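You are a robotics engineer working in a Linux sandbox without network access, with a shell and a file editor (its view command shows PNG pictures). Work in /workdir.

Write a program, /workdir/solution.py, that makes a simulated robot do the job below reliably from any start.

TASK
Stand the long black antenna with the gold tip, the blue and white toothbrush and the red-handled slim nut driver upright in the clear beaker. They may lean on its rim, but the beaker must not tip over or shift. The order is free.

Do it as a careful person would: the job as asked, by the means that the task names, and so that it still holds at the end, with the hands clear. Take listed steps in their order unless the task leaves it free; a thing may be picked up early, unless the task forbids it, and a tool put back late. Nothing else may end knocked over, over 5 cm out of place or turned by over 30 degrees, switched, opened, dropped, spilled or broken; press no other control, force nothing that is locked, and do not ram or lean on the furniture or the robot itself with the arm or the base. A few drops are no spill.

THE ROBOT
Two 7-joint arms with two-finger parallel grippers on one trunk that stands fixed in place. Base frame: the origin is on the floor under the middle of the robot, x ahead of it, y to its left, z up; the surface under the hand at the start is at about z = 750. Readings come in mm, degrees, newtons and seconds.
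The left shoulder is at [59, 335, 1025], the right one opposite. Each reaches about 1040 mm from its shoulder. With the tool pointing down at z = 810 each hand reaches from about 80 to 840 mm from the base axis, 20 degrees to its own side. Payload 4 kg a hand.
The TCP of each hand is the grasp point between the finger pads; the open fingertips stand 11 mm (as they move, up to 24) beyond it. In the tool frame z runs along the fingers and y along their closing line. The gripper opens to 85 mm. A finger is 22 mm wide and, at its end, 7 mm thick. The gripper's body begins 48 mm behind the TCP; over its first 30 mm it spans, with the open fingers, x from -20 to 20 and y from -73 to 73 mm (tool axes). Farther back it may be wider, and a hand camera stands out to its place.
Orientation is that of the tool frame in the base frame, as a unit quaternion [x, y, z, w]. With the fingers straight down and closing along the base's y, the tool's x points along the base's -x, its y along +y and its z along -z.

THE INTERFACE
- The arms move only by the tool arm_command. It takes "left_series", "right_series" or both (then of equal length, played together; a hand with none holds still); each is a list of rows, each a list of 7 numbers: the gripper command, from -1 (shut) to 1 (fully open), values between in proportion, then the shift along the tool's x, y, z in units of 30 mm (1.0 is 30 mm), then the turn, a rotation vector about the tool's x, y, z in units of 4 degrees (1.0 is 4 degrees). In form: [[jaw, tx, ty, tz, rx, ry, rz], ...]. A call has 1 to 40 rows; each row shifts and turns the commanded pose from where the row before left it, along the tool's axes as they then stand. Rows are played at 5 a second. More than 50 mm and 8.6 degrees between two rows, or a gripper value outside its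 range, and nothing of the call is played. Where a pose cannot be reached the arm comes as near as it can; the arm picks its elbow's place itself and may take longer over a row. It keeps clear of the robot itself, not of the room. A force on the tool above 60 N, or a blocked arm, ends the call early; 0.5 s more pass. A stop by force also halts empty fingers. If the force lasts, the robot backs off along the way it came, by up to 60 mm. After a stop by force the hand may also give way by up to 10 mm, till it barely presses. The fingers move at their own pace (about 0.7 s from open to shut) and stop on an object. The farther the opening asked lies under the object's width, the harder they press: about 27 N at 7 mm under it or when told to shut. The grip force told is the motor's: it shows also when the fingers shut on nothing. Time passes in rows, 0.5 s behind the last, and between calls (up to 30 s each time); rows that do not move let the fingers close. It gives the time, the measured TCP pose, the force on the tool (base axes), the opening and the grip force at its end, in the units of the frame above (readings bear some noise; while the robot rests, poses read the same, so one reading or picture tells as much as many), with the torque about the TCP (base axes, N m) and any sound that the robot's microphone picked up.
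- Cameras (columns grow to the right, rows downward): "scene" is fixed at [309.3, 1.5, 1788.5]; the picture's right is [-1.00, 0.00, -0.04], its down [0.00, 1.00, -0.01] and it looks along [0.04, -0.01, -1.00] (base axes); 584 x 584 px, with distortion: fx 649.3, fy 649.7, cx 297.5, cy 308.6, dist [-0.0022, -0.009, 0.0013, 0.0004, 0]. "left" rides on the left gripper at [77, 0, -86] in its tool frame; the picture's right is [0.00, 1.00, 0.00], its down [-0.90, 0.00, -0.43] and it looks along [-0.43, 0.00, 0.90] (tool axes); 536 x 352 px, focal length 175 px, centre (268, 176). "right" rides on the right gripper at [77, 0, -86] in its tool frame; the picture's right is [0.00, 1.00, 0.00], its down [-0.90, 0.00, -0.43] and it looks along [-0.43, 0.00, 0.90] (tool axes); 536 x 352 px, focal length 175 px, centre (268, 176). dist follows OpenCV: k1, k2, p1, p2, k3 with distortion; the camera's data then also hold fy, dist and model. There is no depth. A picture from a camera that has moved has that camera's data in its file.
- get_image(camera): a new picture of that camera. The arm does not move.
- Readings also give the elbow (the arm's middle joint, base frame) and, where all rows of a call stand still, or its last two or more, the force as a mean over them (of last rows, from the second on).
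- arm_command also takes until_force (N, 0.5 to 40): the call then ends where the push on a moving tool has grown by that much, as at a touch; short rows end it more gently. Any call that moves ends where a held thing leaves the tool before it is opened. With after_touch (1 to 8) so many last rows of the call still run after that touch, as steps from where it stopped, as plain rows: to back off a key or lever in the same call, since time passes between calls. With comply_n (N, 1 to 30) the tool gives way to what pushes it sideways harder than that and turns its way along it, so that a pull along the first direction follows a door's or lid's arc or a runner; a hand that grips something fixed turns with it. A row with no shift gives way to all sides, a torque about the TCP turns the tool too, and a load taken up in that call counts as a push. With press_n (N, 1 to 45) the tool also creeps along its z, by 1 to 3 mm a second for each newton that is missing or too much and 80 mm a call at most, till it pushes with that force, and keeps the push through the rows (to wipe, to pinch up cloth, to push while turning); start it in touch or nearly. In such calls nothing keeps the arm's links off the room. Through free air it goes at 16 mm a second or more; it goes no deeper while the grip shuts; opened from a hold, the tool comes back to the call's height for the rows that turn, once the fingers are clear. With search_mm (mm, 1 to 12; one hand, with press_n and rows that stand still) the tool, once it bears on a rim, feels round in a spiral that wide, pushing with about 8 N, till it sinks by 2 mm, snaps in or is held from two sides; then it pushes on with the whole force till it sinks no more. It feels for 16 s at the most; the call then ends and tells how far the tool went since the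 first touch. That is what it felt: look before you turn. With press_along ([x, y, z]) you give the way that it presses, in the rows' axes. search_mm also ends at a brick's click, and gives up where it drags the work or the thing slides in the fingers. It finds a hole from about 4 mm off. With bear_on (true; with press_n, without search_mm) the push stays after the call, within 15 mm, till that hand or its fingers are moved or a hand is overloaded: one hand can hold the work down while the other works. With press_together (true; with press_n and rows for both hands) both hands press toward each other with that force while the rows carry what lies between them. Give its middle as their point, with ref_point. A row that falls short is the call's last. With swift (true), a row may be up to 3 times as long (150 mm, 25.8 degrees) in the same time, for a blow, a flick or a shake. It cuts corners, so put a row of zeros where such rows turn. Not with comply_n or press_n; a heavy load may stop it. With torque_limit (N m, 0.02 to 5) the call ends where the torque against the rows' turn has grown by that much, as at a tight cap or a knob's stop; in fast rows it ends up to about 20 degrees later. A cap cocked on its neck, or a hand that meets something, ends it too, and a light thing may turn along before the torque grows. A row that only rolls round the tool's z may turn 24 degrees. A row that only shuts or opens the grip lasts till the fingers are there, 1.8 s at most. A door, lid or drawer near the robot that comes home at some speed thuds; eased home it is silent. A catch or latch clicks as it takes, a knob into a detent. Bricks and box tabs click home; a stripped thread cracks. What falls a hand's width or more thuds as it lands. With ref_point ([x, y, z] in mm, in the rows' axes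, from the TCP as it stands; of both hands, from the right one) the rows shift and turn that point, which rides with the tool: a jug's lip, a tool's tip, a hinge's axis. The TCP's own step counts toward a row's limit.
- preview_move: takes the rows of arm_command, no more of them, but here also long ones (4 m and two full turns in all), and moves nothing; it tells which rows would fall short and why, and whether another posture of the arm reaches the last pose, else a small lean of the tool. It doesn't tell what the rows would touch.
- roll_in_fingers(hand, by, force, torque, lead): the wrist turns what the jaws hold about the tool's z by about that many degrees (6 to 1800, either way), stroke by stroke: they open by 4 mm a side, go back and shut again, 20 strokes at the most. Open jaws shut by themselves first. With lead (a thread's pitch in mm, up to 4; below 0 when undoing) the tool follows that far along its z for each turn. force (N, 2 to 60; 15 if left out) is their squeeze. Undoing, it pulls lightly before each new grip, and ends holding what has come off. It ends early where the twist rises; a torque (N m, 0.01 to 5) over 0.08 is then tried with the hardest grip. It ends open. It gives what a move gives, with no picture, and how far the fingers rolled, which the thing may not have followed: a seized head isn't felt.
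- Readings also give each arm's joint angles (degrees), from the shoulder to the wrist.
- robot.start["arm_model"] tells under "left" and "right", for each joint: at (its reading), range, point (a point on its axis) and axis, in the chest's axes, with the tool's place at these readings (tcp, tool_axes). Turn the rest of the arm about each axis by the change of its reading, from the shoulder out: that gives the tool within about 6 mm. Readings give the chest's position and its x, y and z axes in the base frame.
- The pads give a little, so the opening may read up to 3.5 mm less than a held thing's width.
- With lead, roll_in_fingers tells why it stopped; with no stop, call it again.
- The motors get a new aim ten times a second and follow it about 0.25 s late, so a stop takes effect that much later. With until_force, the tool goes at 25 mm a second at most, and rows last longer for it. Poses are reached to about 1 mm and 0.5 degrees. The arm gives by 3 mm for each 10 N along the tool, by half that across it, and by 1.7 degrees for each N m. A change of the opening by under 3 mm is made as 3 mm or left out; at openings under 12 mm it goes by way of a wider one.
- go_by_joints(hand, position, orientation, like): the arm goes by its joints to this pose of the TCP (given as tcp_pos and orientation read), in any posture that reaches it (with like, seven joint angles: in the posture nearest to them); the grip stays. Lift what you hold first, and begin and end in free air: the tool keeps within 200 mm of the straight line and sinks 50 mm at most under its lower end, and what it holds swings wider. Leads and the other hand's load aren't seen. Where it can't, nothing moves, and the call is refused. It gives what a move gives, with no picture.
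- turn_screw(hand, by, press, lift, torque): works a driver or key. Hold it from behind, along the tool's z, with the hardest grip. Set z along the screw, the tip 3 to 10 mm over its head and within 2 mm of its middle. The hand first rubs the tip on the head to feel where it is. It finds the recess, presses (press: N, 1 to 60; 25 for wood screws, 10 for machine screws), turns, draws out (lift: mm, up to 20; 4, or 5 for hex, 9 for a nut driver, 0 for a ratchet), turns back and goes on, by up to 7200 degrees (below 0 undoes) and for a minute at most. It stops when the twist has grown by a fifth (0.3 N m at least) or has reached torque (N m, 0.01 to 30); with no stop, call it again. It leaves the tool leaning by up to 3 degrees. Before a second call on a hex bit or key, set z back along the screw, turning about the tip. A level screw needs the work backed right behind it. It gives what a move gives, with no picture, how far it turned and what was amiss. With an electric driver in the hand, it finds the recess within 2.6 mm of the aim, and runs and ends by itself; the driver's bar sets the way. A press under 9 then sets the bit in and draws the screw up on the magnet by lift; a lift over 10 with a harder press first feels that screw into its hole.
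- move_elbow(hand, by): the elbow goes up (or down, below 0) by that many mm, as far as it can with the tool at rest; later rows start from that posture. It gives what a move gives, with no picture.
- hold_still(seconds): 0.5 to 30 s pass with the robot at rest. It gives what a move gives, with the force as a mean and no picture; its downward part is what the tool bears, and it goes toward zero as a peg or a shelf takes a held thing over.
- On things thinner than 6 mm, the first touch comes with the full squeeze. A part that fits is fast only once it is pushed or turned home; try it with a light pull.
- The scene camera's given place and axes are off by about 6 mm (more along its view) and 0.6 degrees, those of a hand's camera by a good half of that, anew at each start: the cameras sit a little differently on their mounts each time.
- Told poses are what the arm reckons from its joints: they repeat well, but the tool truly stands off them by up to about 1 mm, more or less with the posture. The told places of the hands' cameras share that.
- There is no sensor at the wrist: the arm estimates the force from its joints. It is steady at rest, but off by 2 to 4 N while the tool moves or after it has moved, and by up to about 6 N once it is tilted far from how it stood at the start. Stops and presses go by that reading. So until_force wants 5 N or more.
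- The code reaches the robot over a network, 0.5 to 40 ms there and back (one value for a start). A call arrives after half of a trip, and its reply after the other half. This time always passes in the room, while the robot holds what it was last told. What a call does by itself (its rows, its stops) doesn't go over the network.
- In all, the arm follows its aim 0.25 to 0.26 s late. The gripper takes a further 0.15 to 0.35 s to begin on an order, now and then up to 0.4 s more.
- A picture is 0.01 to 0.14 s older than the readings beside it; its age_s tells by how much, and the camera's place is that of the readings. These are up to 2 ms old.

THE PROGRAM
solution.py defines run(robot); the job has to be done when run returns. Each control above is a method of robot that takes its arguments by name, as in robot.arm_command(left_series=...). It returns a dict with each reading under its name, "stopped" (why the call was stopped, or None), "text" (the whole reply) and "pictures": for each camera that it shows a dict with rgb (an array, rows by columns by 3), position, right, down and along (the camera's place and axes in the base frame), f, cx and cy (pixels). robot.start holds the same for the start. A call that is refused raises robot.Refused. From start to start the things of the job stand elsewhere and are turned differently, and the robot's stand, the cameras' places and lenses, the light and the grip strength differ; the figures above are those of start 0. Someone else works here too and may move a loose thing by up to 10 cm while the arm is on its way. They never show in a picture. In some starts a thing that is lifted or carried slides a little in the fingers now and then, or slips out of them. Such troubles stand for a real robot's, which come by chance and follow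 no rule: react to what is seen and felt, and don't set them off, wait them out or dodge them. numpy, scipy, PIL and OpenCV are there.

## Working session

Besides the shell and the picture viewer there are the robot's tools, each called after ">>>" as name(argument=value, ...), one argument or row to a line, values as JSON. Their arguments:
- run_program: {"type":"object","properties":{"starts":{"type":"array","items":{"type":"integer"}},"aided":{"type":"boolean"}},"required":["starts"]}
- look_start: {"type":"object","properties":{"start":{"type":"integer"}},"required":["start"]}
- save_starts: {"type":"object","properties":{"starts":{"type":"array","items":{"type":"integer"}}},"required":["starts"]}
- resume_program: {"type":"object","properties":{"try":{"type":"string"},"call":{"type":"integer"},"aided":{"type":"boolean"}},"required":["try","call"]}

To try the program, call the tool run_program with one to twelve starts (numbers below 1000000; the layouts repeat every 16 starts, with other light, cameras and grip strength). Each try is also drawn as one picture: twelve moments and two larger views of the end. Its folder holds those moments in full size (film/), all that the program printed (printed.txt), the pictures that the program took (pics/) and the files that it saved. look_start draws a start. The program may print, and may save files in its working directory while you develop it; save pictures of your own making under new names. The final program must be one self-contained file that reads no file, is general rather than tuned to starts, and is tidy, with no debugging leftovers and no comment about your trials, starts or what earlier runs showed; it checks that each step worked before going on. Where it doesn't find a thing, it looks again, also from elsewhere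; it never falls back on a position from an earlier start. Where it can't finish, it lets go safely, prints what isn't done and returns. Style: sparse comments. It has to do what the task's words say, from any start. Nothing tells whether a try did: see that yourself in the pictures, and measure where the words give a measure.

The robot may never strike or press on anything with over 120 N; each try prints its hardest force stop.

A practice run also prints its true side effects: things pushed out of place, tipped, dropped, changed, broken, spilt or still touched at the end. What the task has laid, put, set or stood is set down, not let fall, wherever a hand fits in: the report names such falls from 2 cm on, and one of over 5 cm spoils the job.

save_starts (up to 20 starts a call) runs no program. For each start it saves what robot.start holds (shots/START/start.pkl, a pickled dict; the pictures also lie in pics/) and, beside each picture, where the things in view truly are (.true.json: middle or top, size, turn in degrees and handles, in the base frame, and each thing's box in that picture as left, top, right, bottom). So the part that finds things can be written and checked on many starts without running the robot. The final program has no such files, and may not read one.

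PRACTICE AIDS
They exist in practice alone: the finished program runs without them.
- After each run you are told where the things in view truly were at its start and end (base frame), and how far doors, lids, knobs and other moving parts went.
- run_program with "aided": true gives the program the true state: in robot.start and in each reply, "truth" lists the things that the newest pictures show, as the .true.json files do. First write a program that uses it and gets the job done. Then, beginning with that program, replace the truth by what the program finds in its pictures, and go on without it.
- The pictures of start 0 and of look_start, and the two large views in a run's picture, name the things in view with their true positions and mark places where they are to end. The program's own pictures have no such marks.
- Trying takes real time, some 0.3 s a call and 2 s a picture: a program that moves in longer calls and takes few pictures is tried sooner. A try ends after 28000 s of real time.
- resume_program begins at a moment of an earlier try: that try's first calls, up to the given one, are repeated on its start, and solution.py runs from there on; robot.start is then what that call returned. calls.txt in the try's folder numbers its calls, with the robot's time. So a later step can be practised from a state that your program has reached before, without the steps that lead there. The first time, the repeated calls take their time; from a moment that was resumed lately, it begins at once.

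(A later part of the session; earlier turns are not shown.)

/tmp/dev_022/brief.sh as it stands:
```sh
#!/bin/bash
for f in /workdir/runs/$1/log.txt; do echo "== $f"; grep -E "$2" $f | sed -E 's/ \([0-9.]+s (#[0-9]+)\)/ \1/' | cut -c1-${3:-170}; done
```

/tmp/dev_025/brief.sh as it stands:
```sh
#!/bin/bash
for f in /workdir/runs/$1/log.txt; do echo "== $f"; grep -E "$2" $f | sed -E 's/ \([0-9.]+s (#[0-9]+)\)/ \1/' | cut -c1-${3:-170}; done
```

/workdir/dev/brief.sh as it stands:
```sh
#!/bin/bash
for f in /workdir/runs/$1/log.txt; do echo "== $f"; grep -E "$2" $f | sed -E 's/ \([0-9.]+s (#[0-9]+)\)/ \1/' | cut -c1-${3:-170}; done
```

>>> run_program(
  starts=[317,321,306,307,311,209,5079,5040,5049,5020,5067,5063],
)

```text
start 317: the program ran to its end; ended at 915 s after 402 calls; force stops 0; side effects: none; picture: runs/030_start317/film.png
truly, at the start (base frame, mm): toothbrush middle [588.0, 42.0, 758.0], turned -180.0 degrees; beaker middle [362.0, 16.0, 785.0], turned 74.0 degrees; nut driver middle [375.0, 313.0, 759.0], turned -175.0 degrees; long antenna middle [586.0, 256.0, 755.0], turned -143.0 degrees; dish cloth middle [399.0, 570.0, 751.0], its own corners [[534.0, 731.0, 751.0], [240.0, 704.0, 752.0], [262.0, 411.0, 751.0], [560.0, 433.0, 752.0]], 100% lying open
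truly, at the end (base frame, mm): toothbrush middle [331.0, 37.0, 838.0], turned 152.0 degrees; beaker middle [362.0, 16.0, 785.0], turned 74.0 degrees; nut driver middle [364.0, 1.0, 831.0], turned -90.0 degrees; long antenna middle [407.0, 17.0, 855.0], turned -168.0 degrees; pliers middle [372.0, -630.0, 758.0], turned -100.0 degrees; cleaning dish middle [340.0, -480.0, 763.0], turned 180.0 degrees; dish cloth middle [399.0, 570.0, 751.0], its own corners [[534.0, 731.0, 751.0], [240.0, 704.0, 752.0], [262.0, 411.0, 751.0], [560.0, 433.0, 752.0]], 100% lying open; sponge middle [340.0, -330.0, 766.0]
truly, parts that move: front right bare motor turns from 0 (shut) to 360 (open) degrees: -0 at the start, -0 to -0 on the way, -0 at the end; second head strap link turns from -60 (shut) to 60 (open) degrees: -0 at the start, -0 to -0 on the way, -0 at the end; third head strap link turns from -60 (shut) to 60 (open) degrees: -0 at the start, -0 to -0 on the way, -0 at the end; first head strap link turns from -60 (shut) to 60 (open) degrees: -0 at the start, -0 to -0 on the way, -0 at the end; fourth head strap link turns from -60 (shut) to 60 (open) degrees: -0 at the start, -0 to -0 on the way, -0 at the end; rear right bare motor turns from 0 (shut) to 360 (open) degrees: -0 at the start, -0 to -0 on the way, -0 at the end; front left bare motor turns from 0 (shut) to 360 (open) degrees: 0 at the start, 0 to 0 on the way, 0 at the end; fifth head strap link turns from -60 (shut) to 60 (open) degrees: -0 at the start, -0 to -0 on the way, -0 at the end
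Setback: the nut driver is not in the fingers
Setback: the toothbrush is not in the fingers
Setback: the toothbrush is not in the fingers
All three stand in the beaker.

start 321: the program ran to its end; ended at 837 s after 369 calls; force stops 0; side effects: none; picture: runs/030_start321/film.png
truly, at the start (base frame, mm): toothbrush middle [503.0, -220.0, 758.0], turned -121.0 degrees; beaker middle [413.0, -16.0, 785.0], turned 115.0 degrees; nut driver middle [673.0, 69.0, 759.0], turned 97.0 degrees; long antenna middle [471.0, 284.0, 755.0], turned 9.0 degrees; sponge middle [340.0, -380.0, 766.0]; front right bare motor middle [612.0, -284.0, 771.0], turned to -0.0 degrees (shut 0.0, open 360.0); third head strap link middle [670.0, -90.0, 762.0], turned to -0.0 degrees (shut -60.0, open 60.0); second head strap link middle [683.0, -119.0, 762.0], turned to -0.0 degrees (shut -60.0, open 60.0)
truly, at the end (base frame, mm): toothbrush middle [449.0, -23.0, 836.0], turned -20.0 degrees; beaker middle [413.0, -15.0, 785.0], turned 116.0 degrees; nut driver middle [404.0, -26.0, 831.0], turned -167.0 degrees; long antenna middle [374.0, 8.0, 855.0], turned -26.0 degrees; cleaning dish middle [340.0, -530.0, 763.0], turned 180.0 degrees; pliers middle [372.0, -680.0, 758.0], turned -100.0 degrees; dish cloth middle [399.0, 520.0, 751.0], its own corners [[534.0, 681.0, 751.0], [240.0, 654.0, 752.0], [262.0, 361.0, 751.0], [560.0, 383.0, 752.0]], 100% lying open; sponge middle [340.0, -380.0, 766.0]
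truly, parts that move: front right bare motor turns from 0 (shut) to 360 (open) degrees: -0 at the start, -0 to -0 on the way, -0 at the end; third head strap link turns from -60 (shut) to 60 (open) degrees: -0 at the start, -0 to -0 on the way, -0 at the end; second head strap link turns from -60 (shut) to 60 (open) degrees: -0 at the start, -0 to -0 on the way, -0 at the end; fourth head strap link turns from -60 (shut) to 60 (open) degrees: -0 at the start, -0 to -0 on the way, -0 at the end; first head strap link turns from -60 (shut) to 60 (open) degrees: -0 at the start, -0 to -0 on the way, -0 at the end; fifth head strap link turns from -60 (shut) to 60 (open) degrees: -0 at the start, -0 to -0 on the way, -0 at the end; sixth head strap link turns from -60 (shut) to 60 (open) degrees: -0 at the start, -0 to -0 on the way, -0 at the end; rear right bare motor turns from 0 (shut) to 360 (open) degrees: -0 at the start, -0 to -0 on the way, -0 at the end
Setback: the nut driver is not in the fingers
Setback: the antenna is not in the fingers
All three stand in the beaker.

start 306: the program ran to its end; ended at 517 s after 212 calls; force stops 0; side effects: none; picture: runs/030_start306/film.png
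truly, at the start (base frame, mm): toothbrush middle [402.0, 83.0, 758.0], turned 76.0 degrees; beaker middle [429.0, -93.0, 785.0], turned 153.0 degrees; nut driver middle [592.0, 25.0, 759.0], turned 64.0 degrees; long antenna middle [454.0, 268.0, 755.0], turned -161.0 degrees
truly, at the end (base frame, mm): toothbrush middle [399.0, -79.0, 839.0], turned 175.0 degrees; beaker middle [429.0, -93.0, 785.0], turned 153.0 degrees; nut driver middle [433.0, -106.0, 831.0], turned -4.0 degrees; long antenna middle [471.0, -83.0, 856.0], turned -144.0 degrees; cleaning dish middle [340.0, -530.0, 763.0], turned 180.0 degrees; pliers middle [372.0, -680.0, 758.0], turned -100.0 degrees; dish cloth middle [399.0, 520.0, 751.0], its own corners [[534.0, 681.0, 751.0], [240.0, 654.0, 752.0], [262.0, 361.0, 751.0], [560.0, 383.0, 752.0]], 100% lying open; sponge middle [340.0, -380.0, 766.0]
truly, parts that move: third head strap link turns from -60 (shut) to 60 (open) degrees: -0 at the start, -0 to -0 on the way, -0 at the end; second head strap link turns from -60 (shut) to 60 (open) degrees: -0 at the start, -0 to -0 on the way, -0 at the end; front right bare motor turns from 0 (shut) to 360 (open) degrees: -0 at the start, -0 to -0 on the way, -0 at the end; rear right bare motor turns from 0 (shut) to 360 (open) degrees: -0 at the start, -0 to -0 on the way, -0 at the end; eighth head strap link turns from -60 (shut) to 60 (open) degrees: -0 at the start, -0 to -0 on the way, -0 at the end; front left bare motor turns from 0 (shut) to 360 (open) degrees: 0 at the start, 0 to 0 on the way, 0 at the end; fourth head strap link turns from -60 (shut) to 60 (open) degrees: -0 at the start, -0 to -0 on the way, -0 at the end; first head strap link turns from -60 (shut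) to 60 (open) degrees: -0 at the start, -0 to -0 on the way, -0 at the end
All three stand in the beaker.

start 307: the program ran to its end; ended at 1085 s after 480 calls; force stops 0; side effects: none; picture: runs/030_start307/film.png
truly, at the start (base frame, mm): toothbrush middle [609.0, -67.0, 758.0], turned 129.0 degrees; beaker middle [513.0, -434.0, 785.0], turned -4.0 degrees; nut driver middle [259.0, 22.0, 759.0], turned -83.0 degrees; long antenna middle [373.0, -132.0, 755.0], turned -22.0 degrees; sponge middle [340.0, -380.0, 766.0]; front right bare motor middle [612.0, -284.0, 771.0], turned to -0.0 degrees (shut 0.0, open 360.0); third head strap link middle [670.0, -89.0, 762.0], turned to -0.0 degrees (shut -60.0, open 60.0)
truly, at the end (base frame, mm): toothbrush middle [480.0, -423.0, 842.0], turned 161.0 degrees; beaker middle [513.0, -434.0, 785.0], turned -4.0 degrees; nut driver middle [524.0, -446.0, 831.0], turned 31.0 degrees; long antenna middle [548.0, -406.0, 855.0], turned -139.0 degrees; cleaning dish middle [340.0, -530.0, 763.0], turned -180.0 degrees; pliers middle [372.0, -680.0, 758.0], turned -100.0 degrees; dish cloth middle [399.0, 520.0, 751.0], its own corners [[533.0, 681.0, 751.0], [239.0, 654.0, 752.0], [262.0, 361.0, 751.0], [560.0, 384.0, 752.0]], 100% lying open; sponge middle [340.0, -380.0, 766.0]
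truly, parts that move: front right bare motor turns from 0 (shut) to 360 (open) degrees: -0 at the start, -0 to -0 on the way, -0 at the end; third head strap link turns from -60 (shut) to 60 (open) degrees: -0 at the start, -0 to -0 on the way, -0 at the end; front left bare motor turns from 0 (shut) to 360 (open) degrees: 0 at the start, 0 to 0 on the way, -0 at the end; rear right bare motor turns from 0 (shut) to 360 (open) degrees: -0 at the start, -0 to -0 on the way, -0 at the end; second head strap link turns from -60 (shut) to 60 (open) degrees: -0 at the start, -0 to -0 on the way, -0 at the end; rear left bare motor turns from 0 (shut) to 360 (open) degrees: 0 at the start, 0 to 0 on the way, -0 at the end; first head strap link turns from -60 (shut) to 60 (open) degrees: -0 at the start, -0 to -0 on the way, -0 at the end; fifth head strap link turns from -60 (shut) to 60 (open) degrees: -0 at the start, -0 to -0 on the way, -0 at the end
Setback: the nut driver is not in the fingers
Setback: the nut driver is not in the fingers
Setback: the nut driver is not in the fingers
Setback: the antenna is not in the fingers
Setback: the toothbrush is not in the fingers
All three stand in the beaker.

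start 311: the program ran to its end; ended at 595 s after 257 calls; force stops 0; side effects: none; picture: runs/030_start311/film.png
truly, at the start (base frame, mm): toothbrush middle [526.0, -181.0, 758.0], turned -82.0 degrees; beaker middle [344.0, -146.0, 785.0], turned 105.0 degrees; nut driver middle [349.0, -59.0, 759.0], turned -5.0 degrees; long antenna middle [544.0, 218.0, 755.0], turned 59.0 degrees; sponge middle [340.0, -380.0, 766.0]; fourth head strap link middle [691.0, -64.0, 762.0], turned to -0.0 degrees (shut -60.0, open 60.0); third head strap link middle [670.0, -90.0, 762.0], turned to -0.0 degrees (shut -60.0, open 60.0); fifth head strap link middle [726.0, -57.0, 762.0], turned to -0.0 degrees (shut -60.0, open 60.0); front right bare motor middle [612.0, -284.0, 771.0], turned to -0.0 degrees (shut 0.0, open 360.0); second head strap link middle [683.0, -119.0, 762.0], turned to -0.0 degrees (shut -60.0, open 60.0); sixth head strap link middle [758.0, -62.0, 762.0], turned to -0.0 degrees (shut -60.0, open 60.0); spiral cable wrap middle [708.0, -102.0, 756.0], turned 112.0 degrees; seventh head strap link middle [788.0, -52.0, 761.0], turned to -0.0 degrees (shut -60.0, open 60.0); drawstring bag middle [852.0, 224.0, 752.0], its own corners [[979.0, 370.0, 758.0], [769.0, 401.0, 754.0], [729.0, 92.0, 756.0], [940.0, 70.0, 751.0]], 98% lying open; first head strap link middle [709.0, -134.0, 762.0], turned to -0.0 degrees (shut -60.0, open 60.0); eighth head strap link middle [822.0, -21.0, 762.0], turned to -0.0 degrees (shut -60.0, open 60.0)
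truly, at the end (base frame, mm): toothbrush middle [340.0, -111.0, 841.0], turned 102.0 degrees; beaker middle [344.0, -146.0, 785.0], turned 105.0 degrees; nut driver middle [335.0, -157.0, 831.0], turned -64.0 degrees; long antenna middle [384.0, -169.0, 855.0], turned 161.0 degrees; cleaning dish middle [340.0, -530.0, 763.0], turned 180.0 degrees; pliers middle [372.0, -680.0, 758.0], turned -100.0 degrees; dish cloth middle [399.0, 520.0, 751.0], its own corners [[534.0, 681.0, 751.0], [240.0, 654.0, 752.0], [262.0, 361.0, 751.0], [560.0, 383.0, 752.0]], 100% lying open; sponge middle [340.0, -380.0, 766.0]
truly, parts that move: fourth head strap link turns from -60 (shut) to 60 (open) degrees: -0 at the start, -0 to -0 on the way, -0 at the end; third head strap link turns from -60 (shut) to 60 (open) degrees: -0 at the start, -0 to -0 on the way, -0 at the end; fifth head strap link turns from -60 (shut) to 60 (open) degrees: -0 at the start, -0 to -0 on the way, -0 at the end; front right bare motor turns from 0 (shut) to 360 (open) degrees: -0 at the start, -0 to -0 on the way, -0 at the end; second head strap link turns from -60 (shut) to 60 (open) degrees: -0 at the start, -0 to -0 on the way, -0 at the end; sixth head strap link turns from -60 (shut) to 60 (open) degrees: -0 at the start, -0 to -0 on the way, -0 at the end; seventh head strap link turns from -60 (shut) to 60 (open) degrees: -0 at the start, -0 to -0 on the way, -0 at the end; first head strap link turns from -60 (shut) to 60 (open) degrees: -0 at the start, -0 to -0 on the way, -0 at the end
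All three stand in the beaker.

start 209: the program ran to its end; ended at 997 s after 438 calls; force stops 0; side effects: none; picture: runs/030_start209/film.png
truly, at the start (base frame, mm): toothbrush middle [503.0, -220.0, 758.0], turned -120.0 degrees; beaker middle [413.0, -16.0, 785.0], turned 115.0 degrees; nut driver middle [673.0, 69.0, 759.0], turned 97.0 degrees; long antenna middle [471.0, 285.0, 755.0], turned 9.0 degrees; front right bare motor middle [612.0, -284.0, 771.0], turned to -0.0 degrees (shut 0.0, open 360.0); dish cloth middle [399.0, 520.0, 751.0], its own corners [[533.0, 681.0, 751.0], [239.0, 654.0, 752.0], [262.0, 361.0, 751.0], [560.0, 384.0, 752.0]], 100% lying open; third head strap link middle [670.0, -89.0, 762.0], turned to -0.0 degrees (shut -60.0, open 60.0); second head strap link middle [683.0, -118.0, 762.0], turned to -0.0 degrees (shut -60.0, open 60.0); sponge middle [340.0, -380.0, 766.0]; fourth head strap link middle [691.0, -63.0, 762.0], turned to -0.0 degrees (shut -60.0, open 60.0); first head strap link middle [709.0, -134.0, 762.0], turned to -0.0 degrees (shut -60.0, open 60.0); spiral cable wrap middle [708.0, -102.0, 756.0], turned 112.0 degrees; fifth head strap link middle [726.0, -57.0, 762.0], turned to -0.0 degrees (shut -60.0, open 60.0); rear right bare motor middle [754.0, -237.0, 771.0], turned to -0.0 degrees (shut 0.0, open 360.0)
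truly, at the end (base frame, mm): toothbrush middle [401.0, -60.0, 839.0], turned -143.0 degrees; beaker middle [411.0, -27.0, 785.0], turned 116.0 degrees; nut driver middle [405.0, -34.0, 832.0], turned 138.0 degrees; long antenna middle [455.0, -16.0, 855.0], turned -156.0 degrees; cleaning dish middle [340.0, -530.0, 763.0], turned -180.0 degrees; pliers middle [372.0, -680.0, 758.0], turned -100.0 degrees; dish cloth middle [399.0, 520.0, 751.0], its own corners [[533.0, 681.0, 751.0], [239.0, 654.0, 752.0], [262.0, 361.0, 751.0], [560.0, 384.0, 752.0]], 100% lying open; sponge middle [340.0, -380.0, 766.0]
truly, parts that move: front right bare motor turns from 0 (shut) to 360 (open) degrees: -0 at the start, -0 to -0 on the way, -0 at the end; third head strap link turns from -60 (shut) to 60 (open) degrees: -0 at the start, -0 to -0 on the way, -0 at the end; second head strap link turns from -60 (shut) to 60 (open) degrees: -0 at the start, -0 to -0 on the way, -0 at the end; fourth head strap link turns from -60 (shut) to 60 (open) degrees: -0 at the start, -0 to -0 on the way, -0 at the end; first head strap link turns from -60 (shut) to 60 (open) degrees: -0 at the start, -0 to -0 on the way, -0 at the end; fifth head strap link turns from -60 (shut) to 60 (open) degrees: -0 at the start, -0 to -0 on the way, -0 at the end; rear right bare motor turns from 0 (shut) to 360 (open) degrees: -0 at the start, -0 to -0 on the way, -0 at the end; sixth head strap link turns from -60 (shut) to 60 (open) degrees: -0 at the start, -0 to -0 on the way, -0 at the end
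Setback: the nut driver is not in the fingers
Setback: the antenna is not in the fingers
Setback: the toothbrush is not in the fingers
Setback: the toothbrush is not in the fingers
All three stand in the beaker.

start 5079: the program ran to its end; ended at 605 s after 257 calls; force stops 0; side effects: none; picture: runs/030_start5079/film.png
truly, at the start (base frame, mm): toothbrush middle [526.0, -181.0, 758.0], turned -82.0 degrees; beaker middle [344.0, -146.0, 785.0], turned 105.0 degrees; nut driver middle [349.0, -59.0, 759.0], turned -5.0 degrees; long antenna middle [544.0, 218.0, 755.0], turned 59.0 degrees; front right bare motor middle [612.0, -284.0, 771.0], turned to -0.0 degrees (shut 0.0, open 360.0); sponge middle [340.0, -380.0, 766.0]; front left bare motor middle [663.0, -442.0, 771.0], turned to 0.0 degrees (shut 0.0, open 360.0); bare quadcopter middle [715.0, -338.0, 780.0], turned -162.0 degrees; cleaning dish middle [340.0, -530.0, 763.0], turned 180.0 degrees; second head strap link middle [683.0, -119.0, 762.0], turned to -0.0 degrees (shut -60.0, open 60.0); third head strap link middle [670.0, -90.0, 762.0], turned to -0.0 degrees (shut -60.0, open 60.0); fourth head strap link middle [691.0, -64.0, 762.0], turned to -0.0 degrees (shut -60.0, open 60.0); rear right bare motor middle [754.0, -238.0, 771.0], turned to -0.0 degrees (shut 0.0, open 360.0); first head strap link middle [709.0, -134.0, 762.0], turned to -0.0 degrees (shut -60.0, open 60.0); fifth head strap link middle [726.0, -57.0, 762.0], turned to -0.0 degrees (shut -60.0, open 60.0)
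truly, at the end (base frame, mm): toothbrush middle [328.0, -117.0, 842.0], turned 135.0 degrees; beaker middle [344.0, -146.0, 785.0], turned 105.0 degrees; nut driver middle [336.0, -157.0, 831.0], turned -55.0 degrees; long antenna middle [389.0, -157.0, 854.0], turned 175.0 degrees; cleaning dish middle [340.0, -530.0, 763.0], turned 180.0 degrees; pliers middle [372.0, -680.0, 758.0], turned -100.0 degrees; dish cloth middle [399.0, 520.0, 751.0], its own corners [[534.0, 681.0, 751.0], [240.0, 654.0, 752.0], [262.0, 361.0, 751.0], [560.0, 383.0, 752.0]], 100% lying open; sponge middle [340.0, -380.0, 766.0]
truly, parts that move: front right bare motor turns from 0 (shut) to 360 (open) degrees: -0 at the start, -0 to -0 on the way, -0 at the end; front left bare motor turns from 0 (shut) to 360 (open) degrees: 0 at the start, 0 to 0 on the way, 0 at the end; second head strap link turns from -60 (shut) to 60 (open) degrees: -0 at the start, -0 to -0 on the way, -0 at the end; third head strap link turns from -60 (shut) to 60 (open) degrees: -0 at the start, -0 to -0 on the way, -0 at the end; fourth head strap link turns from -60 (shut) to 60 (open) degrees: -0 at the start, -0 to -0 on the way, -0 at the end; rear right bare motor turns from 0 (shut) to 360 (open) degrees: -0 at the start, -0 to -0 on the way, -0 at the end; first head strap link turns from -60 (shut) to 60 (open) degrees: -0 at the start, -0 to -0 on the way, -0 at the end; fifth head strap link turns from -60 (shut) to 60 (open) degrees: -0 at the start, -0 to -0 on the way, -0 at the end
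All three stand in the beaker.

start 5040: the program ran to its end; ended at 757 s after 325 calls; force stops 0; side effects: none; picture: runs/030_start5040/film.png
truly, at the start (base frame, mm): toothbrush middle [336.0, 83.0, 758.0], turned -79.0 degrees; beaker middle [333.0, -63.0, 785.0], turned 81.0 degrees; nut driver middle [517.0, -123.0, 759.0], turned -83.0 degrees; long antenna middle [619.0, 91.0, 755.0], turned 97.0 degrees; front right bare motor middle [612.0, -284.0, 771.0], turned to -0.0 degrees (shut 0.0, open 360.0); sponge middle [340.0, -380.0, 766.0]; third head strap link middle [670.0, -89.0, 762.0], turned to -0.0 degrees (shut -60.0, open 60.0); second head strap link middle [683.0, -118.0, 762.0], turned to -0.0 degrees (shut -60.0, open 60.0); first head strap link middle [709.0, -134.0, 762.0], turned to -0.0 degrees (shut -60.0, open 60.0); spiral cable wrap middle [708.0, -102.0, 756.0], turned 112.0 degrees; rear right bare motor middle [754.0, -237.0, 771.0], turned to -0.0 degrees (shut 0.0, open 360.0); bare quadcopter middle [716.0, -338.0, 780.0], turned -162.0 degrees
truly, at the end (base frame, mm): toothbrush middle [314.0, -36.0, 844.0], turned 124.0 degrees; beaker middle [333.0, -63.0, 785.0], turned 81.0 degrees; nut driver middle [335.0, -75.0, 831.0], turned -82.0 degrees; long antenna middle [373.0, -86.0, 854.0], turned 113.0 degrees; cleaning dish middle [340.0, -530.0, 763.0], turned -180.0 degrees; pliers middle [372.0, -680.0, 758.0], turned -100.0 degrees; dish cloth middle [399.0, 520.0, 751.0], its own corners [[533.0, 681.0, 751.0], [239.0, 654.0, 752.0], [262.0, 361.0, 751.0], [560.0, 384.0, 752.0]], 100% lying open; sponge middle [340.0, -380.0, 766.0]; lid middle [440.0, -900.0, 893.0], turned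 150.0 degrees; alcohol bottle middle [440.0, -900.0, 824.0], turned 150.0 degrees
truly, parts that move: front right bare motor turns from 0 (shut) to 360 (open) degrees: -0 at the start, -0 to -0 on the way, -0 at the end; third head strap link turns from -60 (shut) to 60 (open) degrees: -0 at the start, -0 to -0 on the way, -0 at the end; second head strap link turns from -60 (shut) to 60 (open) degrees: -0 at the start, -0 to -0 on the way, -0 at the end; first head strap link turns from -60 (shut) to 60 (open) degrees: -0 at the start, -0 to -0 on the way, -0 at the end; rear right bare motor turns from 0 (shut) to 360 (open) degrees: -0 at the start, -0 to -0 on the way, -0 at the end; fourth head strap link turns from -60 (shut) to 60 (open) degrees: -0 at the start, -0 to -0 on the way, -0 at the end; front left bare motor turns from 0 (shut) to 360 (open) degrees: 0 at the start, 0 to 0 on the way, 0 at the end; eighth head strap link turns from -60 (shut) to 60 (open) degrees: -0 at the start, -0 to -0 on the way, -0 at the end
Setback: the toothbrush is not in the fingers
Setback: the toothbrush is not in the fingers
All three stand in the beaker.

start 5049: the program ran to its end; ended at 792 s after 335 calls; force stops 0; side effects: none; picture: runs/030_start5049/film.png
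truly, at the start (base frame, mm): toothbrush middle [495.0, 25.0, 758.0], turned -79.0 degrees; beaker middle [432.0, -197.0, 785.0], turned -121.0 degrees; nut driver middle [262.0, 313.0, 759.0], turned -111.0 degrees; long antenna middle [483.0, 258.0, 755.0], turned 24.0 degrees; dish cloth middle [399.0, 570.0, 751.0], its own corners [[534.0, 731.0, 751.0], [240.0, 704.0, 752.0], [262.0, 411.0, 751.0], [560.0, 433.0, 752.0]], 100% lying open; front right bare motor middle [612.0, -234.0, 771.0], turned to -0.0 degrees (shut 0.0, open 360.0); third head strap link middle [670.0, -40.0, 762.0], turned to -0.0 degrees (shut -60.0, open 60.0); second head strap link middle [683.0, -69.0, 762.0], turned to -0.0 degrees (shut -60.0, open 60.0); sponge middle [340.0, -330.0, 766.0]; fourth head strap link middle [691.0, -14.0, 762.0], turned to -0.0 degrees (shut -60.0, open 60.0); first head strap link middle [709.0, -84.0, 762.0], turned to -0.0 degrees (shut -60.0, open 60.0); spiral cable wrap middle [708.0, -52.0, 756.0], turned 112.0 degrees; fifth head strap link middle [726.0, -7.0, 762.0], turned to -0.0 degrees (shut -60.0, open 60.0)
truly, at the end (base frame, mm): toothbrush middle [412.0, -174.0, 843.0], turned 125.0 degrees; beaker middle [432.0, -197.0, 785.0], turned -121.0 degrees; nut driver middle [432.0, -213.0, 831.0], turned 9.0 degrees; long antenna middle [477.0, -193.0, 855.0], turned -172.0 degrees; pliers middle [372.0, -630.0, 758.0], turned -100.0 degrees; cleaning dish middle [340.0, -480.0, 763.0], turned 180.0 degrees; dish cloth middle [399.0, 570.0, 751.0], its own corners [[534.0, 731.0, 751.0], [240.0, 704.0, 752.0], [262.0, 411.0, 751.0], [560.0, 433.0, 752.0]], 100% lying open; sponge middle [340.0, -330.0, 766.0]
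truly, parts that move: front right bare motor turns from 0 (shut) to 360 (open) degrees: -0 at the start, -0 to -0 on the way, -0 at the end; third head strap link turns from -60 (shut) to 60 (open) degrees: -0 at the start, -0 to 0.2 on the way, 0.2 at the end; second head strap link turns from -60 (shut) to 60 (open) degrees: -0 at the start, -0 to 0.9 on the way, 0.9 at the end; fourth head strap link turns from -60 (shut) to 60 (open) degrees: -0 at the start, -0.1 to -0 on the way, -0.1 at the end; first head strap link turns from -60 (shut) to 60 (open) degrees: -0 at the start, -1.6 to -0 on the way, -1.6 at the end; fifth head strap link turns from -60 (shut) to 60 (open) degrees: -0 at the start, -0 to -0 on the way, 0 at the end; front left bare motor turns from 0 (shut) to 360 (open) degrees: 0 at the start, 0 to 0 on the way, 0 at the end; rear right bare motor turns from 0 (shut) to 360 (open) degrees: -0 at the start, -0 to -0 on the way, -0 at the end
Setback: the toothbrush is not in the fingers
All three stand in the beaker.

start 5020: the program ran to its end; ended at 582 s after 238 calls; force stops 0; side effects: none; picture: runs/030_start5020/film.png
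truly, at the start (base frame, mm): toothbrush middle [538.0, -105.0, 758.0], turned 123.0 degrees; beaker middle [388.0, -222.0, 785.0], turned 117.0 degrees; nut driver middle [257.0, 188.0, 759.0], turned -26.0 degrees; long antenna middle [622.0, 144.0, 755.0], turned -27.0 degrees; front right bare motor middle [612.0, -284.0, 771.0], turned to -0.0 degrees (shut 0.0, open 360.0); sponge middle [340.0, -380.0, 766.0]; third head strap link middle [670.0, -90.0, 762.0], turned to -0.0 degrees (shut -60.0, open 60.0); second head strap link middle [683.0, -119.0, 762.0], turned to -0.0 degrees (shut -60.0, open 60.0); fourth head strap link middle [691.0, -64.0, 762.0], turned to -0.0 degrees (shut -60.0, open 60.0); first head strap link middle [709.0, -134.0, 762.0], turned to -0.0 degrees (shut -60.0, open 60.0); spiral cable wrap middle [708.0, -102.0, 756.0], turned 112.0 degrees
truly, at the end (base frame, mm): toothbrush middle [355.0, -205.0, 838.0], turned 154.0 degrees; beaker middle [388.0, -222.0, 785.0], turned 117.0 degrees; nut driver middle [389.0, -237.0, 831.0], turned 93.0 degrees; long antenna middle [434.0, -215.0, 854.0], turned -170.0 degrees; cleaning dish middle [340.0, -530.0, 763.0], turned 180.0 degrees; pliers middle [372.0, -680.0, 758.0], turned -100.0 degrees; dish cloth middle [399.0, 520.0, 751.0], its own corners [[534.0, 681.0, 751.0], [240.0, 654.0, 752.0], [262.0, 361.0, 751.0], [560.0, 383.0, 752.0]], 100% lying open; sponge middle [340.0, -380.0, 766.0]
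truly, parts that move: front right bare motor turns from 0 (shut) to 360 (open) degrees: -0 at the start, -0 to -0 on the way, -0 at the end; third head strap link turns from -60 (shut) to 60 (open) degrees: -0 at the start, -0 to -0 on the way, -0 at the end; second head strap link turns from -60 (shut) to 60 (open) degrees: -0 at the start, -0 to -0 on the way, -0 at the end; fourth head strap link turns from -60 (shut) to 60 (open) degrees: -0 at the start, -0 to -0 on the way, -0 at the end; first head strap link turns from -60 (shut) to 60 (open) degrees: -0 at the start, -0 to -0 on the way, -0 at the end; rear right bare motor turns from 0 (shut) to 360 (open) degrees: -0 at the start, -0 to -0 on the way, -0 at the end; fifth head strap link turns from -60 (shut) to 60 (open) degrees: -0 at the start, -0 to -0 on the way, -0 at the end; front left bare motor turns from 0 (shut) to 360 (open) degrees: 0 at the start, 0 to 0 on the way, 0 at the end
All three stand in the beaker.

start 5067: the program ran to its end; ended at 723 s after 308 calls; force stops 0; side effects: none; picture: runs/030_start5067/film.png
truly, at the start (base frame, mm): toothbrush middle [317.0, 36.0, 758.0], turned 92.0 degrees; beaker middle [517.0, -248.0, 785.0], turned 3.0 degrees; nut driver middle [446.0, 210.0, 759.0], turned -121.0 degrees; long antenna middle [511.0, -2.0, 755.0], turned -132.0 degrees; sponge middle [390.0, -430.0, 766.0]; front right bare motor middle [662.0, -334.0, 771.0], turned to -0.0 degrees (shut 0.0, open 360.0); third head strap link middle [720.0, -140.0, 762.0], turned to -0.0 degrees (shut -60.0, open 60.0)
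truly, at the end (base frame, mm): toothbrush middle [482.0, -259.0, 838.0], turned -161.0 degrees; beaker middle [517.0, -248.0, 785.0], turned 3.0 degrees; nut driver middle [524.0, -261.0, 831.0], turned 16.0 degrees; long antenna middle [546.0, -212.0, 854.0], turned -123.0 degrees; cleaning dish middle [390.0, -580.0, 763.0], turned 180.0 degrees; sponge middle [390.0, -430.0, 766.0]; pliers middle [422.0, -730.0, 758.0], turned -100.0 degrees; dish cloth middle [449.0, 470.0, 751.0], its own corners [[584.0, 631.0, 751.0], [290.0, 604.0, 752.0], [312.0, 311.0, 751.0], [610.0, 333.0, 752.0]], 100% lying open
truly, parts that move: front right bare motor turns from 0 (shut) to 360 (open) degrees: -0 at the start, -0 to -0 on the way, -0 at the end; third head strap link turns from -60 (shut) to 60 (open) degrees: -0 at the start, -0 to -0 on the way, -0 at the end; second head strap link turns from -60 (shut) to 60 (open) degrees: -0 at the start, -0 to -0 on the way, -0 at the end; rear right bare motor turns from 0 (shut) to 360 (open) degrees: -0 at the start, -0 to -0 on the way, -0 at the end; fourth head strap link turns from -60 (shut) to 60 (open) degrees: -0 at the start, -0 to -0 on the way, -0 at the end; front left bare motor turns from 0 (shut) to 360 (open) degrees: 0 at the start, 0 to 0 on the way, 0 at the end; rear left bare motor turns from 0 (shut) to 360 (open) degrees: 0 at the start, 0 to 0 on the way, 0 at the end; first head strap link turns from -60 (shut) to 60 (open) degrees: -0 at the start, -0 to -0 on the way, -0 at the end
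Setback: no way into the beaker for the antenna
All three stand in the beaker.

start 5063: the program ran to its end; ended at 512 s after 217 calls; force stops 0; side effects: none; picture: runs/030_start5063/film.png
truly, at the start (base frame, mm): toothbrush middle [526.0, -181.0, 758.0], turned -81.0 degrees; beaker middle [344.0, -146.0, 785.0], turned 105.0 degrees; nut driver middle [349.0, -59.0, 759.0], turned -5.0 degrees; long antenna middle [544.0, 219.0, 755.0], turned 59.0 degrees; sponge middle [340.0, -380.0, 766.0]; front right bare motor middle [612.0, -284.0, 771.0], turned to -0.0 degrees (shut 0.0, open 360.0); third head strap link middle [670.0, -89.0, 762.0], turned to -0.0 degrees (shut -60.0, open 60.0); second head strap link middle [683.0, -118.0, 762.0], turned to -0.0 degrees (shut -60.0, open 60.0)
truly, at the end (base frame, mm): toothbrush middle [334.0, -117.0, 846.0], turned 112.0 degrees; beaker middle [344.0, -146.0, 785.0], turned 105.0 degrees; nut driver middle [336.0, -157.0, 831.0], turned -59.0 degrees; long antenna middle [389.0, -157.0, 854.0], turned 175.0 degrees; cleaning dish middle [340.0, -530.0, 763.0], turned -180.0 degrees; pliers middle [372.0, -680.0, 758.0], turned -100.0 degrees; dish cloth middle [399.0, 520.0, 751.0], its own corners [[533.0, 681.0, 751.0], [239.0, 654.0, 752.0], [262.0, 361.0, 751.0], [560.0, 384.0, 752.0]], 100% lying open; sponge middle [340.0, -380.0, 766.0]
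truly, parts that move: front right bare motor turns from 0 (shut) to 360 (open) degrees: -0 at the start, -0 to -0 on the way, -0 at the end; third head strap link turns from -60 (shut) to 60 (open) degrees: -0 at the start, -0 to -0 on the way, -0 at the end; second head strap link turns from -60 (shut) to 60 (open) degrees: -0 at the start, -0 to -0 on the way, -0 at the end; first head strap link turns from -60 (shut) to 60 (open) degrees: -0 at the start, -0 to -0 on the way, -0 at the end; fourth head strap link turns from -60 (shut) to 60 (open) degrees: -0 at the start, -0 to -0 on the way, -0 at the end; fifth head strap link turns from -60 (shut) to 60 (open) degrees: -0 at the start, -0 to -0 on the way, -0 at the end; rear right bare motor turns from 0 (shut) to 360 (open) degrees: -0 at the start, -0 to -0 on the way, -0 at the end; front left bare motor turns from 0 (shut) to 360 (open) degrees: 0 at the start, 0 to 0 on the way, 0 at the end
All three stand in the beaker.
```

```bash
cd /workdir && ls -d runs/02[6-9]* runs/03* | tr '\n' ' '; echo; dev/brief.sh '030_start209' "PRINT|STOP|BARRED|REFUSED|pick |plan |SLIP|resting|laying|has_moved|Trace|check_beaker beaker|any_grasp|way_clear|lower|wide=True" 170; dev/brief.sh '030_start5049' "PRINT|STOP|BARRED|REFUSED|pick |plan |SLIP|resting|laying|has_moved|Trace|any_grasp|way_clear|wide=True" 170;  dev/brief.sh '030_start5067' "PRINT|STOP|BARRED|REFUSED|pick |plan |SLIP|resting|laying|has_moved|Trace|any_grasp|way_clear|wide=True|insertion" 170
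```

```text
runs/030_start209 runs/030_start306 runs/030_start307 runs/030_start311 runs/030_start317 runs/030_start321 runs/030_start5020 runs/030_start5040 runs/030_start5049 runs/030_start5063 runs/030_start5067 runs/030_start5079 
== /workdir/runs/030_start209/log.txt
[  80] plan nut driver (1.1, 'left', 118, 0, -1) #29
[ 119] pick nut driver True w5.6 F31.5 z24.5 #44
[ 123]   STOP 46 arm_command stopped in row 7 (left hand): the held thing left the tool; the commanded p | None
[ 123] SLIP nut driver mid [671.  67. 855.] axis [-0.1  1.   0. ]
[ 123] PRINT Setback: the nut driver is not in the fingers
[ 155] check_beaker beaker [412.9 -15.9]  #64
[ 184] fit_resting nut driver q0.61 flat0.59 ends[[667.0, 13.0, 759.0], [572.0, 137.0, 761.0]]  #79
[ 184] plan nut driver (1.2, 'right', 118, 0, -1) #79
[ 225] pick nut driver True w6.0 F31.7 z24.4 #96
[ 266]   STOP 118 arm_command stopped in row 8 (right hand): the force on the tool changed by as much as  | None
[ 267] lower True foot[ -8.5 -10.6   4.5] lean1.9@-135 want foot[ -8.8 -10.5   6.3] lean2.0@-130 F[-0.8, -0.9, -1.3] #119
[ 321] check_beaker beaker [413.2 -16.3]  #145
[ 321] plan antenna (6.6, 'left', 115, 0, -1) #145
[ 362] pick antenna True w7.2 F33.4 z24.2 #163
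[ 373]   STOP 168 go_by_joints stopped (left hand): the held thing left the tool; the commanded pose is no | None
[ 373] SLIP antenna mid [461. 196. 945.] axis [-0.2 -0.3  0.9]
[ 373] PRINT Setback: the antenna is not in the fingers
[ 405] check_beaker beaker [411.1 -24. ]  #184
[ 444] fit_resting antenna q0.66 flat0.65 ends[[516.0, 202.0, 754.0], [478.0, -2.0, 753.0]]  #199
[ 444] plan antenna (8.4, 'left', 115, 0, -1) #199
[ 466] pick antenna True w7.2 F32.5 z24.5 #208
[ 501] fit_held antenna wide=True q0.57 0.46 d[-79.8   9.3  -9.7] r[ -3.2 -12.8 -22.5] mid[442.3 -32.2 864.6] foot[476.2 -56.4 770.4] lean24.6@146  #225
[ 518]   STOP 231 arm_command stopped in row 9 (left hand): the force on the tool changed by as much as w | None
[ 518] lower True foot[11.6  3.4  4.7] lean10.6@15 want foot[12.9  3.5  6.6] lean10.3@15 F[-1.8, -1.3, 1.6] #232
[ 574] check_beaker beaker [411.5 -23.8]  #258
[ 574] plan toothbrush (9.2, 'right', 138, 0, 1) #258
[ 618] pick toothbrush True w9.6 F33.7 z24.4 #277
[ 621]   STOP 279 arm_command stopped in row 7 (right hand): the held thing left the tool; the commanded  | None
[ 621] SLIP toothbrush mid [ 503. -221.  850.] axis [-0.5 -0.9  0. ]
[ 621] PRINT Setback: the toothbrush is not in the fingers
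[ 648] check_beaker beaker [411.1 -23.8]  #293
[ 685] fit_resting toothbrush q0.72 flat0.69 ends[[529.0, -180.0, 757.0], [433.0, -343.0, 759.0]]  #307
[ 685] plan toothbrush (13.2, 'right', 125, 0, -1) #307
[ 711] pick toothbrush True w10.0 F34.1 z24.4 #318
[ 719]   STOP 322 go_by_joints stopped (right hand): the held thing left the tool; the commanded pose is n | None
[ 719] SLIP toothbrush mid [ 480. -276.  894.] axis [-0.4 -0.9  0. ]
[ 719] PRINT Setback: the toothbrush is not in the fingers
[ 760] check_beaker beaker [410.6 -23.9]  #343
[ 797] fit_resting toothbrush q0.72 flat0.69 ends[[516.0, -205.0, 757.0], [433.0, -376.0, 759.0]]  #357
[ 797] plan toothbrush (14.1, 'right', 138, 0, -1) #357
[ 823] pick toothbrush True w8.8 F33.3 z24.4 #368
[ 878] lower True foot[16.2 -5.3  3.2] lean17.8@-120 want foot[15.3 -5.4  7. ] lean17.8@-120 F[-1.7, -0.1, -0.4] #391
[ 978] check_beaker beaker [411.5 -28.1]  #434
[ 997] PRINT All three stand in the beaker.
== /workdir/runs/030_start5049/log.txt
[  76] plan nut driver (1.2, 'right', 118, 0, -1) #29
[ 147] pick nut driver False w29.5 F0.1 #57
[ 147] plan nut driver (1.2, 'right', 118, 0, -1) #57
[ 192] pick nut driver True w5.5 F38.9 z23.9 #74
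[ 221] fit_held nut driver wide=True q0.38 0.09 d[-1.7  0.   0.6] r[-0.  -4.7 -0.4] mid[ 454.7 -295.4  932.6] foot[ 452.6 -289.   854.9] lean5.0@-72  #90
[ 237]   STOP 98 arm_command stopped in row 7 (right hand): the force on the tool changed by as much as  | None
[ 279] plan antenna (3.0, 'left', 115, 0, -1) #119
[ 313] pick antenna True w6.8 F40.8 z24.2 #134
[ 368]   STOP 157 arm_command stopped in row 9 (left hand): the force on the tool changed by as much as w | None
[ 424] plan toothbrush (2.9, 'left', 125, 0, -1) #182
[ 462] pick toothbrush True w10.0 F40.8 z24.1 #193
[ 474]   STOP 199 go_by_joints stopped (left hand): the held thing left the tool; the commanded pose is no | None
[ 474] SLIP toothbrush mid [622.  -6. 952.] axis [-0.3 -0.6  0.8]
[ 474] PRINT Setback: the toothbrush is not in the fingers
[ 566] fit_resting toothbrush q0.64 flat0.24 ends[[583.0, -157.0, 751.0], [722.0, -31.0, 784.0]]  #239
[ 566] any_grasp toothbrush (0.4, 'right', 122, 0, -1) #239
[ 582] pick toothbrush True w10.0 F41.2 z39.4 #249
[ 586] laying [480.   30.  774.7] #251
[ 599]   STOP 255 arm_command stopped in row 10 (right hand): the force on the tool changed by as much as | None
[ 633] fit_resting toothbrush q0.52 flat0.43 ends[[357.0, 31.0, 751.0], [547.0, 32.0, 761.0]]  #273
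[ 633] plan toothbrush (2.6, 'left', 138, 0, -1) #273
[ 659] pick toothbrush True w8.8 F41.0 z24.2 #284
[ 684] fit_held toothbrush wide=True q0.48 0.24 d[7.3 0.  5.3] r[ 0.1 -1.5 -0.1] mid[427.2 -84.8 957. ] foot[435.9 -94.5 862.9] lean7.9@132  #296
[ 704]   STOP 303 arm_command stopped in row 7 (left hand): the force on the tool changed by as much as w | None
[ 792] PRINT All three stand in the beaker.
== /workdir/runs/030_start5067/log.txt
[ 103] plan nut driver (0.8, 'left', 118, 0, -1) #40
[ 140] pick nut driver True w5.6 F31.0 z24.3 #49
[ 143] insertion near=False 0.5 foot[  4.7 -12.9   6.3] lean2.0@-70 #51
[ 165] insertion near=True 0.2 foot[  4.7 -12.9   6.3] lean2.0@-70 #61
[ 222] plan antenna (3.5, 'right', 115, 0, -1) #90
[ 269] pick antenna True w7.3 F32.5 z24.1 #109
[ 273] insertion near=False 3.3 foot[ 8.6 10.2  6.6] lean10.3@50 #111
[ 294] fit_held antenna wide=True q0.62 0.47 d[-89.5 -28.    3.3] r[164.6  50.8  -2.1] mid[ 448.7 -176.8  871.4] foot[ 397.8 -205.5  786.6] lean35.5@29  #120
[ 294] insertion near=True 3.7 foot[ 8.6 10.2  6.6] lean10.3@50 #120
[ 299] fit_held antenna wide=True q0.62 0.37 d[-94.5 -28.1  -8.4] r[-150.3  -45.8   -4.8] mid[ 508.3 -261.5  852.3] foot[ 472.8 -307.7  767.4] lean35.4@53  #122
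[ 331] insertion near=False 0.4 foot[10.9  7.7  6.6] lean10.3@35 #139
[ 367] fit_held antenna wide=True q0.56 -0.04 d[ 95.   60.3 -21.6] r[-61.7 -17.5  21.2] mid[ 570.7 -317.4 1068.1] foot[ 527.2 -339.   977.3] lean27.9@28  #154
[ 367] insertion near=False NONE #154
[ 367] PRINT Setback: no way into the beaker for the antenna
[ 367] laying [435.  -15.  774.3] #154
[ 404]   STOP 169 arm_command stopped in row 12 (right hand): the force on the tool changed by as much as | None
[ 413] plan antenna (3.6, 'left', 115, 0, -1) #175
[ 455] pick antenna True w7.3 F32.6 z24.3 #194
[ 459] insertion near=False 3.3 foot[10.9  7.7  6.6] lean10.3@35 #196
[ 482] insertion near=True 2.4 foot[ 8.6 10.2  6.6] lean10.3@50 #207
[ 487] fit_held antenna wide=True q0.63 0.40 d[-84.4   9.6  -1.4] r[-10.3  -1.9 -21.5] mid[ 538.4 -225.8  860.1] foot[ 564.3 -204.8  762.6] lean19.8@-141  #209
[ 549] plan toothbrush (6.0, 'right', 138, 0, -1) #237
[ 596] pick toothbrush True w8.9 F33.4 z24.5 #256
[ 600] insertion near=False 3.0 foot[-5.   1.3  6.8] lean14.4@165 #258
[ 629] insertion near=True 2.7 foot[-5.   1.3  6.8] lean14.4@165 #273
[ 723] PRINT All three stand in the beaker.ls: cannot access 'runs/02[6-9]*': No such file or directory
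```

```bash
cd /workdir && awk '/pick toothbrush True w8.8/{f=1} f' runs/030_start209/log.txt | grep -v "recognise\|TEXT\|presence" | cut -c1-175 | head -50; grep -A3 "^\[ 760\] check_contents" runs/030_start209/log.txt
```

```text
[ 823] pick toothbrush True w8.8 F33.3 z24.4 (0.4s #368)
[ 827] insertion near=False 13.4 foot[14.6 -7.3  6.7] lean13.3@-105 (0.9s #370)
[ 858] fit_beaker check_hold [409.9 -24.5] q0.45 (0.0s #383)
[ 858] fit_standing nut driver global=True q0.25 mid[404.5 -34.2 827.5] foot[14.4 12.7  5.8] lean23.2@-132  (0.5s #383)
[ 858] fit_standing antenna global=True q0.63 mid[439.8 -19.6 856. ] foot[22.5  6.6  3.3] lean4.3@-7  (0.8s #383)
[ 858] fit_held toothbrush wide=False q0.31 0.22 d[ 0.5 -0.   1.2] r[-0.   0.7  0.3] mid[ 485.3 -116.1  950.2] foot[ 489.  -105.8  855.9] lean6.6@-110  (0.1s #383)
[ 858] check_hold True beaker [410.6 -23.9] w8.8  (2.3s #383)
[ 858] insertion near=True 14.8 foot[15.3 -5.4  7. ] lean17.8@-120 (0.5s #383)
[ 863] fit_beaker check_hold [410.1 -24.5] q0.49 (0.0s #385)
[ 863] fit_standing nut driver global=True q0.27 mid[405.3 -33.5 827.2] foot[16.5 13.6  5.9] lean24.1@-133  (0.5s #385)
[ 863] fit_standing antenna global=True q0.30 mid[397.2 -50.7 844.7] foot[24.1  6.7  4.7] lean28.2@-138  (0.7s #385)
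[ 863] fit_held toothbrush wide=False q0.33 0.24 d[ 0.5  0.  -0.9] r[ 0.1 -1.7 -0. ] mid[409.4 -53.4 934.4] foot[415.  -39.1 840.6] lean9.3@-111  (0.1s #385)
[ 863] check_hold True beaker [410.6 -23.9] w8.8  (2.0s #385)
[ 869] fit_beaker check_hold [409.7 -24.5] q0.47 (0.0s #388)
[ 869] fit_standing nut driver global=True q0.24 mid[404.6 -34.3 827.2] foot[15.4 13.   5.9] lean23.9@-133  (0.4s #388)
[ 869] fit_standing antenna global=True q0.21 mid[408.4 -54.1 847.5] foot[23.2  6.4  4.6] lean26.1@-123  (0.8s #388)
[ 869] fit_held toothbrush wide=False q0.20 0.15 d[-0.8 -0.   0.6] r[0.  1.6 0. ] mid[416.  -49.4 891.6] foot[425.3 -38.8 797.6] lean8.6@-131  (0.0s #388)
[ 869] check_hold True beaker [410.6 -23.9] w8.8  (1.4s #388)
[ 878] lower True foot[16.2 -5.3  3.2] lean17.8@-120 want foot[15.3 -5.4  7. ] lean17.8@-120 F[-1.7, -0.1, -0.4] (3.4s #391)
[ 928] fit_beaker check_beaker [412. -28.] q0.47 (0.1s #415)
[ 928] fit_standing nut driver global=True q0.22 mid[405.4 -34.3 831.1] foot[-5.2 -6.1  3.1] lean1.0@-169  (0.9s #415)
[ 928] fit_standing antenna global=True q0.33 mid[442.7 -18.7 855.4] foot[17.4  3.5  3.4] lean7.2@25  (1.3s #415)
[ 928] fit_standing toothbrush global=True q0.15 mid[399.3 -54.2 839.9] foot[21.5 -2.6  4.4] lean25.9@-145  (1.0s #415)
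[ 928] check_contents 
      IN nut driver foot[-5.2 -6.1  3.1] lean1.0@-168 mid[405.5 -34.3 831.1] 
      IN antenna foot[20.3  0.9  3.4] lean6.8@39 mid[443.5 -19.1 855.5]  lost=['toothbrush'] (12.0s #415)
[ 978] fit_beaker check_beaker [411.  -28.2] q0.52 (0.1s #434)
[ 978] fit_standing nut driver global=True q0.28 mid[402.9 -35.  831.3] foot[-5.9 -9.5  3.3] lean2.7@135  (0.8s #434)
[ 978] fit_standing antenna global=True q0.60 mid[440.2 -17.7 855.2] foot[14.3  2.8  3.5] lean8.2@30  (1.4s #434)
[ 978] fit_standing toothbrush global=True q0.25 mid[396.7 -57.5 840.8] foot[17.6 -7.   4.3] lean24.5@-145  (0.9s #434)
[ 978] check_contents 
      IN nut driver foot[-6.1 -9.6  3.3] lean2.6@133 mid[402.9 -35.  831.2] 
      IN antenna foot[14.3  2.8  3.5] lean8.2@30 mid[440.2 -17.7 855.2] 
      IN toothbrush foot[17.6 -7.   4.3] lean24.5@-145 mid[396.7 -57.5 840.8]  lost=[] (11.2s #434)
[ 978] check_beaker beaker [411.5 -28.1]  (29.8s #434)
[ 997] PRINT All three stand in the beaker.
[ 997] end calls 438 cpu 243
[ 760] check_contents 
      IN nut driver foot[-4.5 -6.1  3.1] lean1.0@-151 mid[404.8 -30.7 831.1] 
      IN antenna foot[16.2  4.1  3.4] lean7.0@13 mid[440.6 -16.6 855.5]  lost=['toothbrush'] (12.2s #343)
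[ 760] check_beaker beaker [410.6 -23.9]  (14.5s #343)
```

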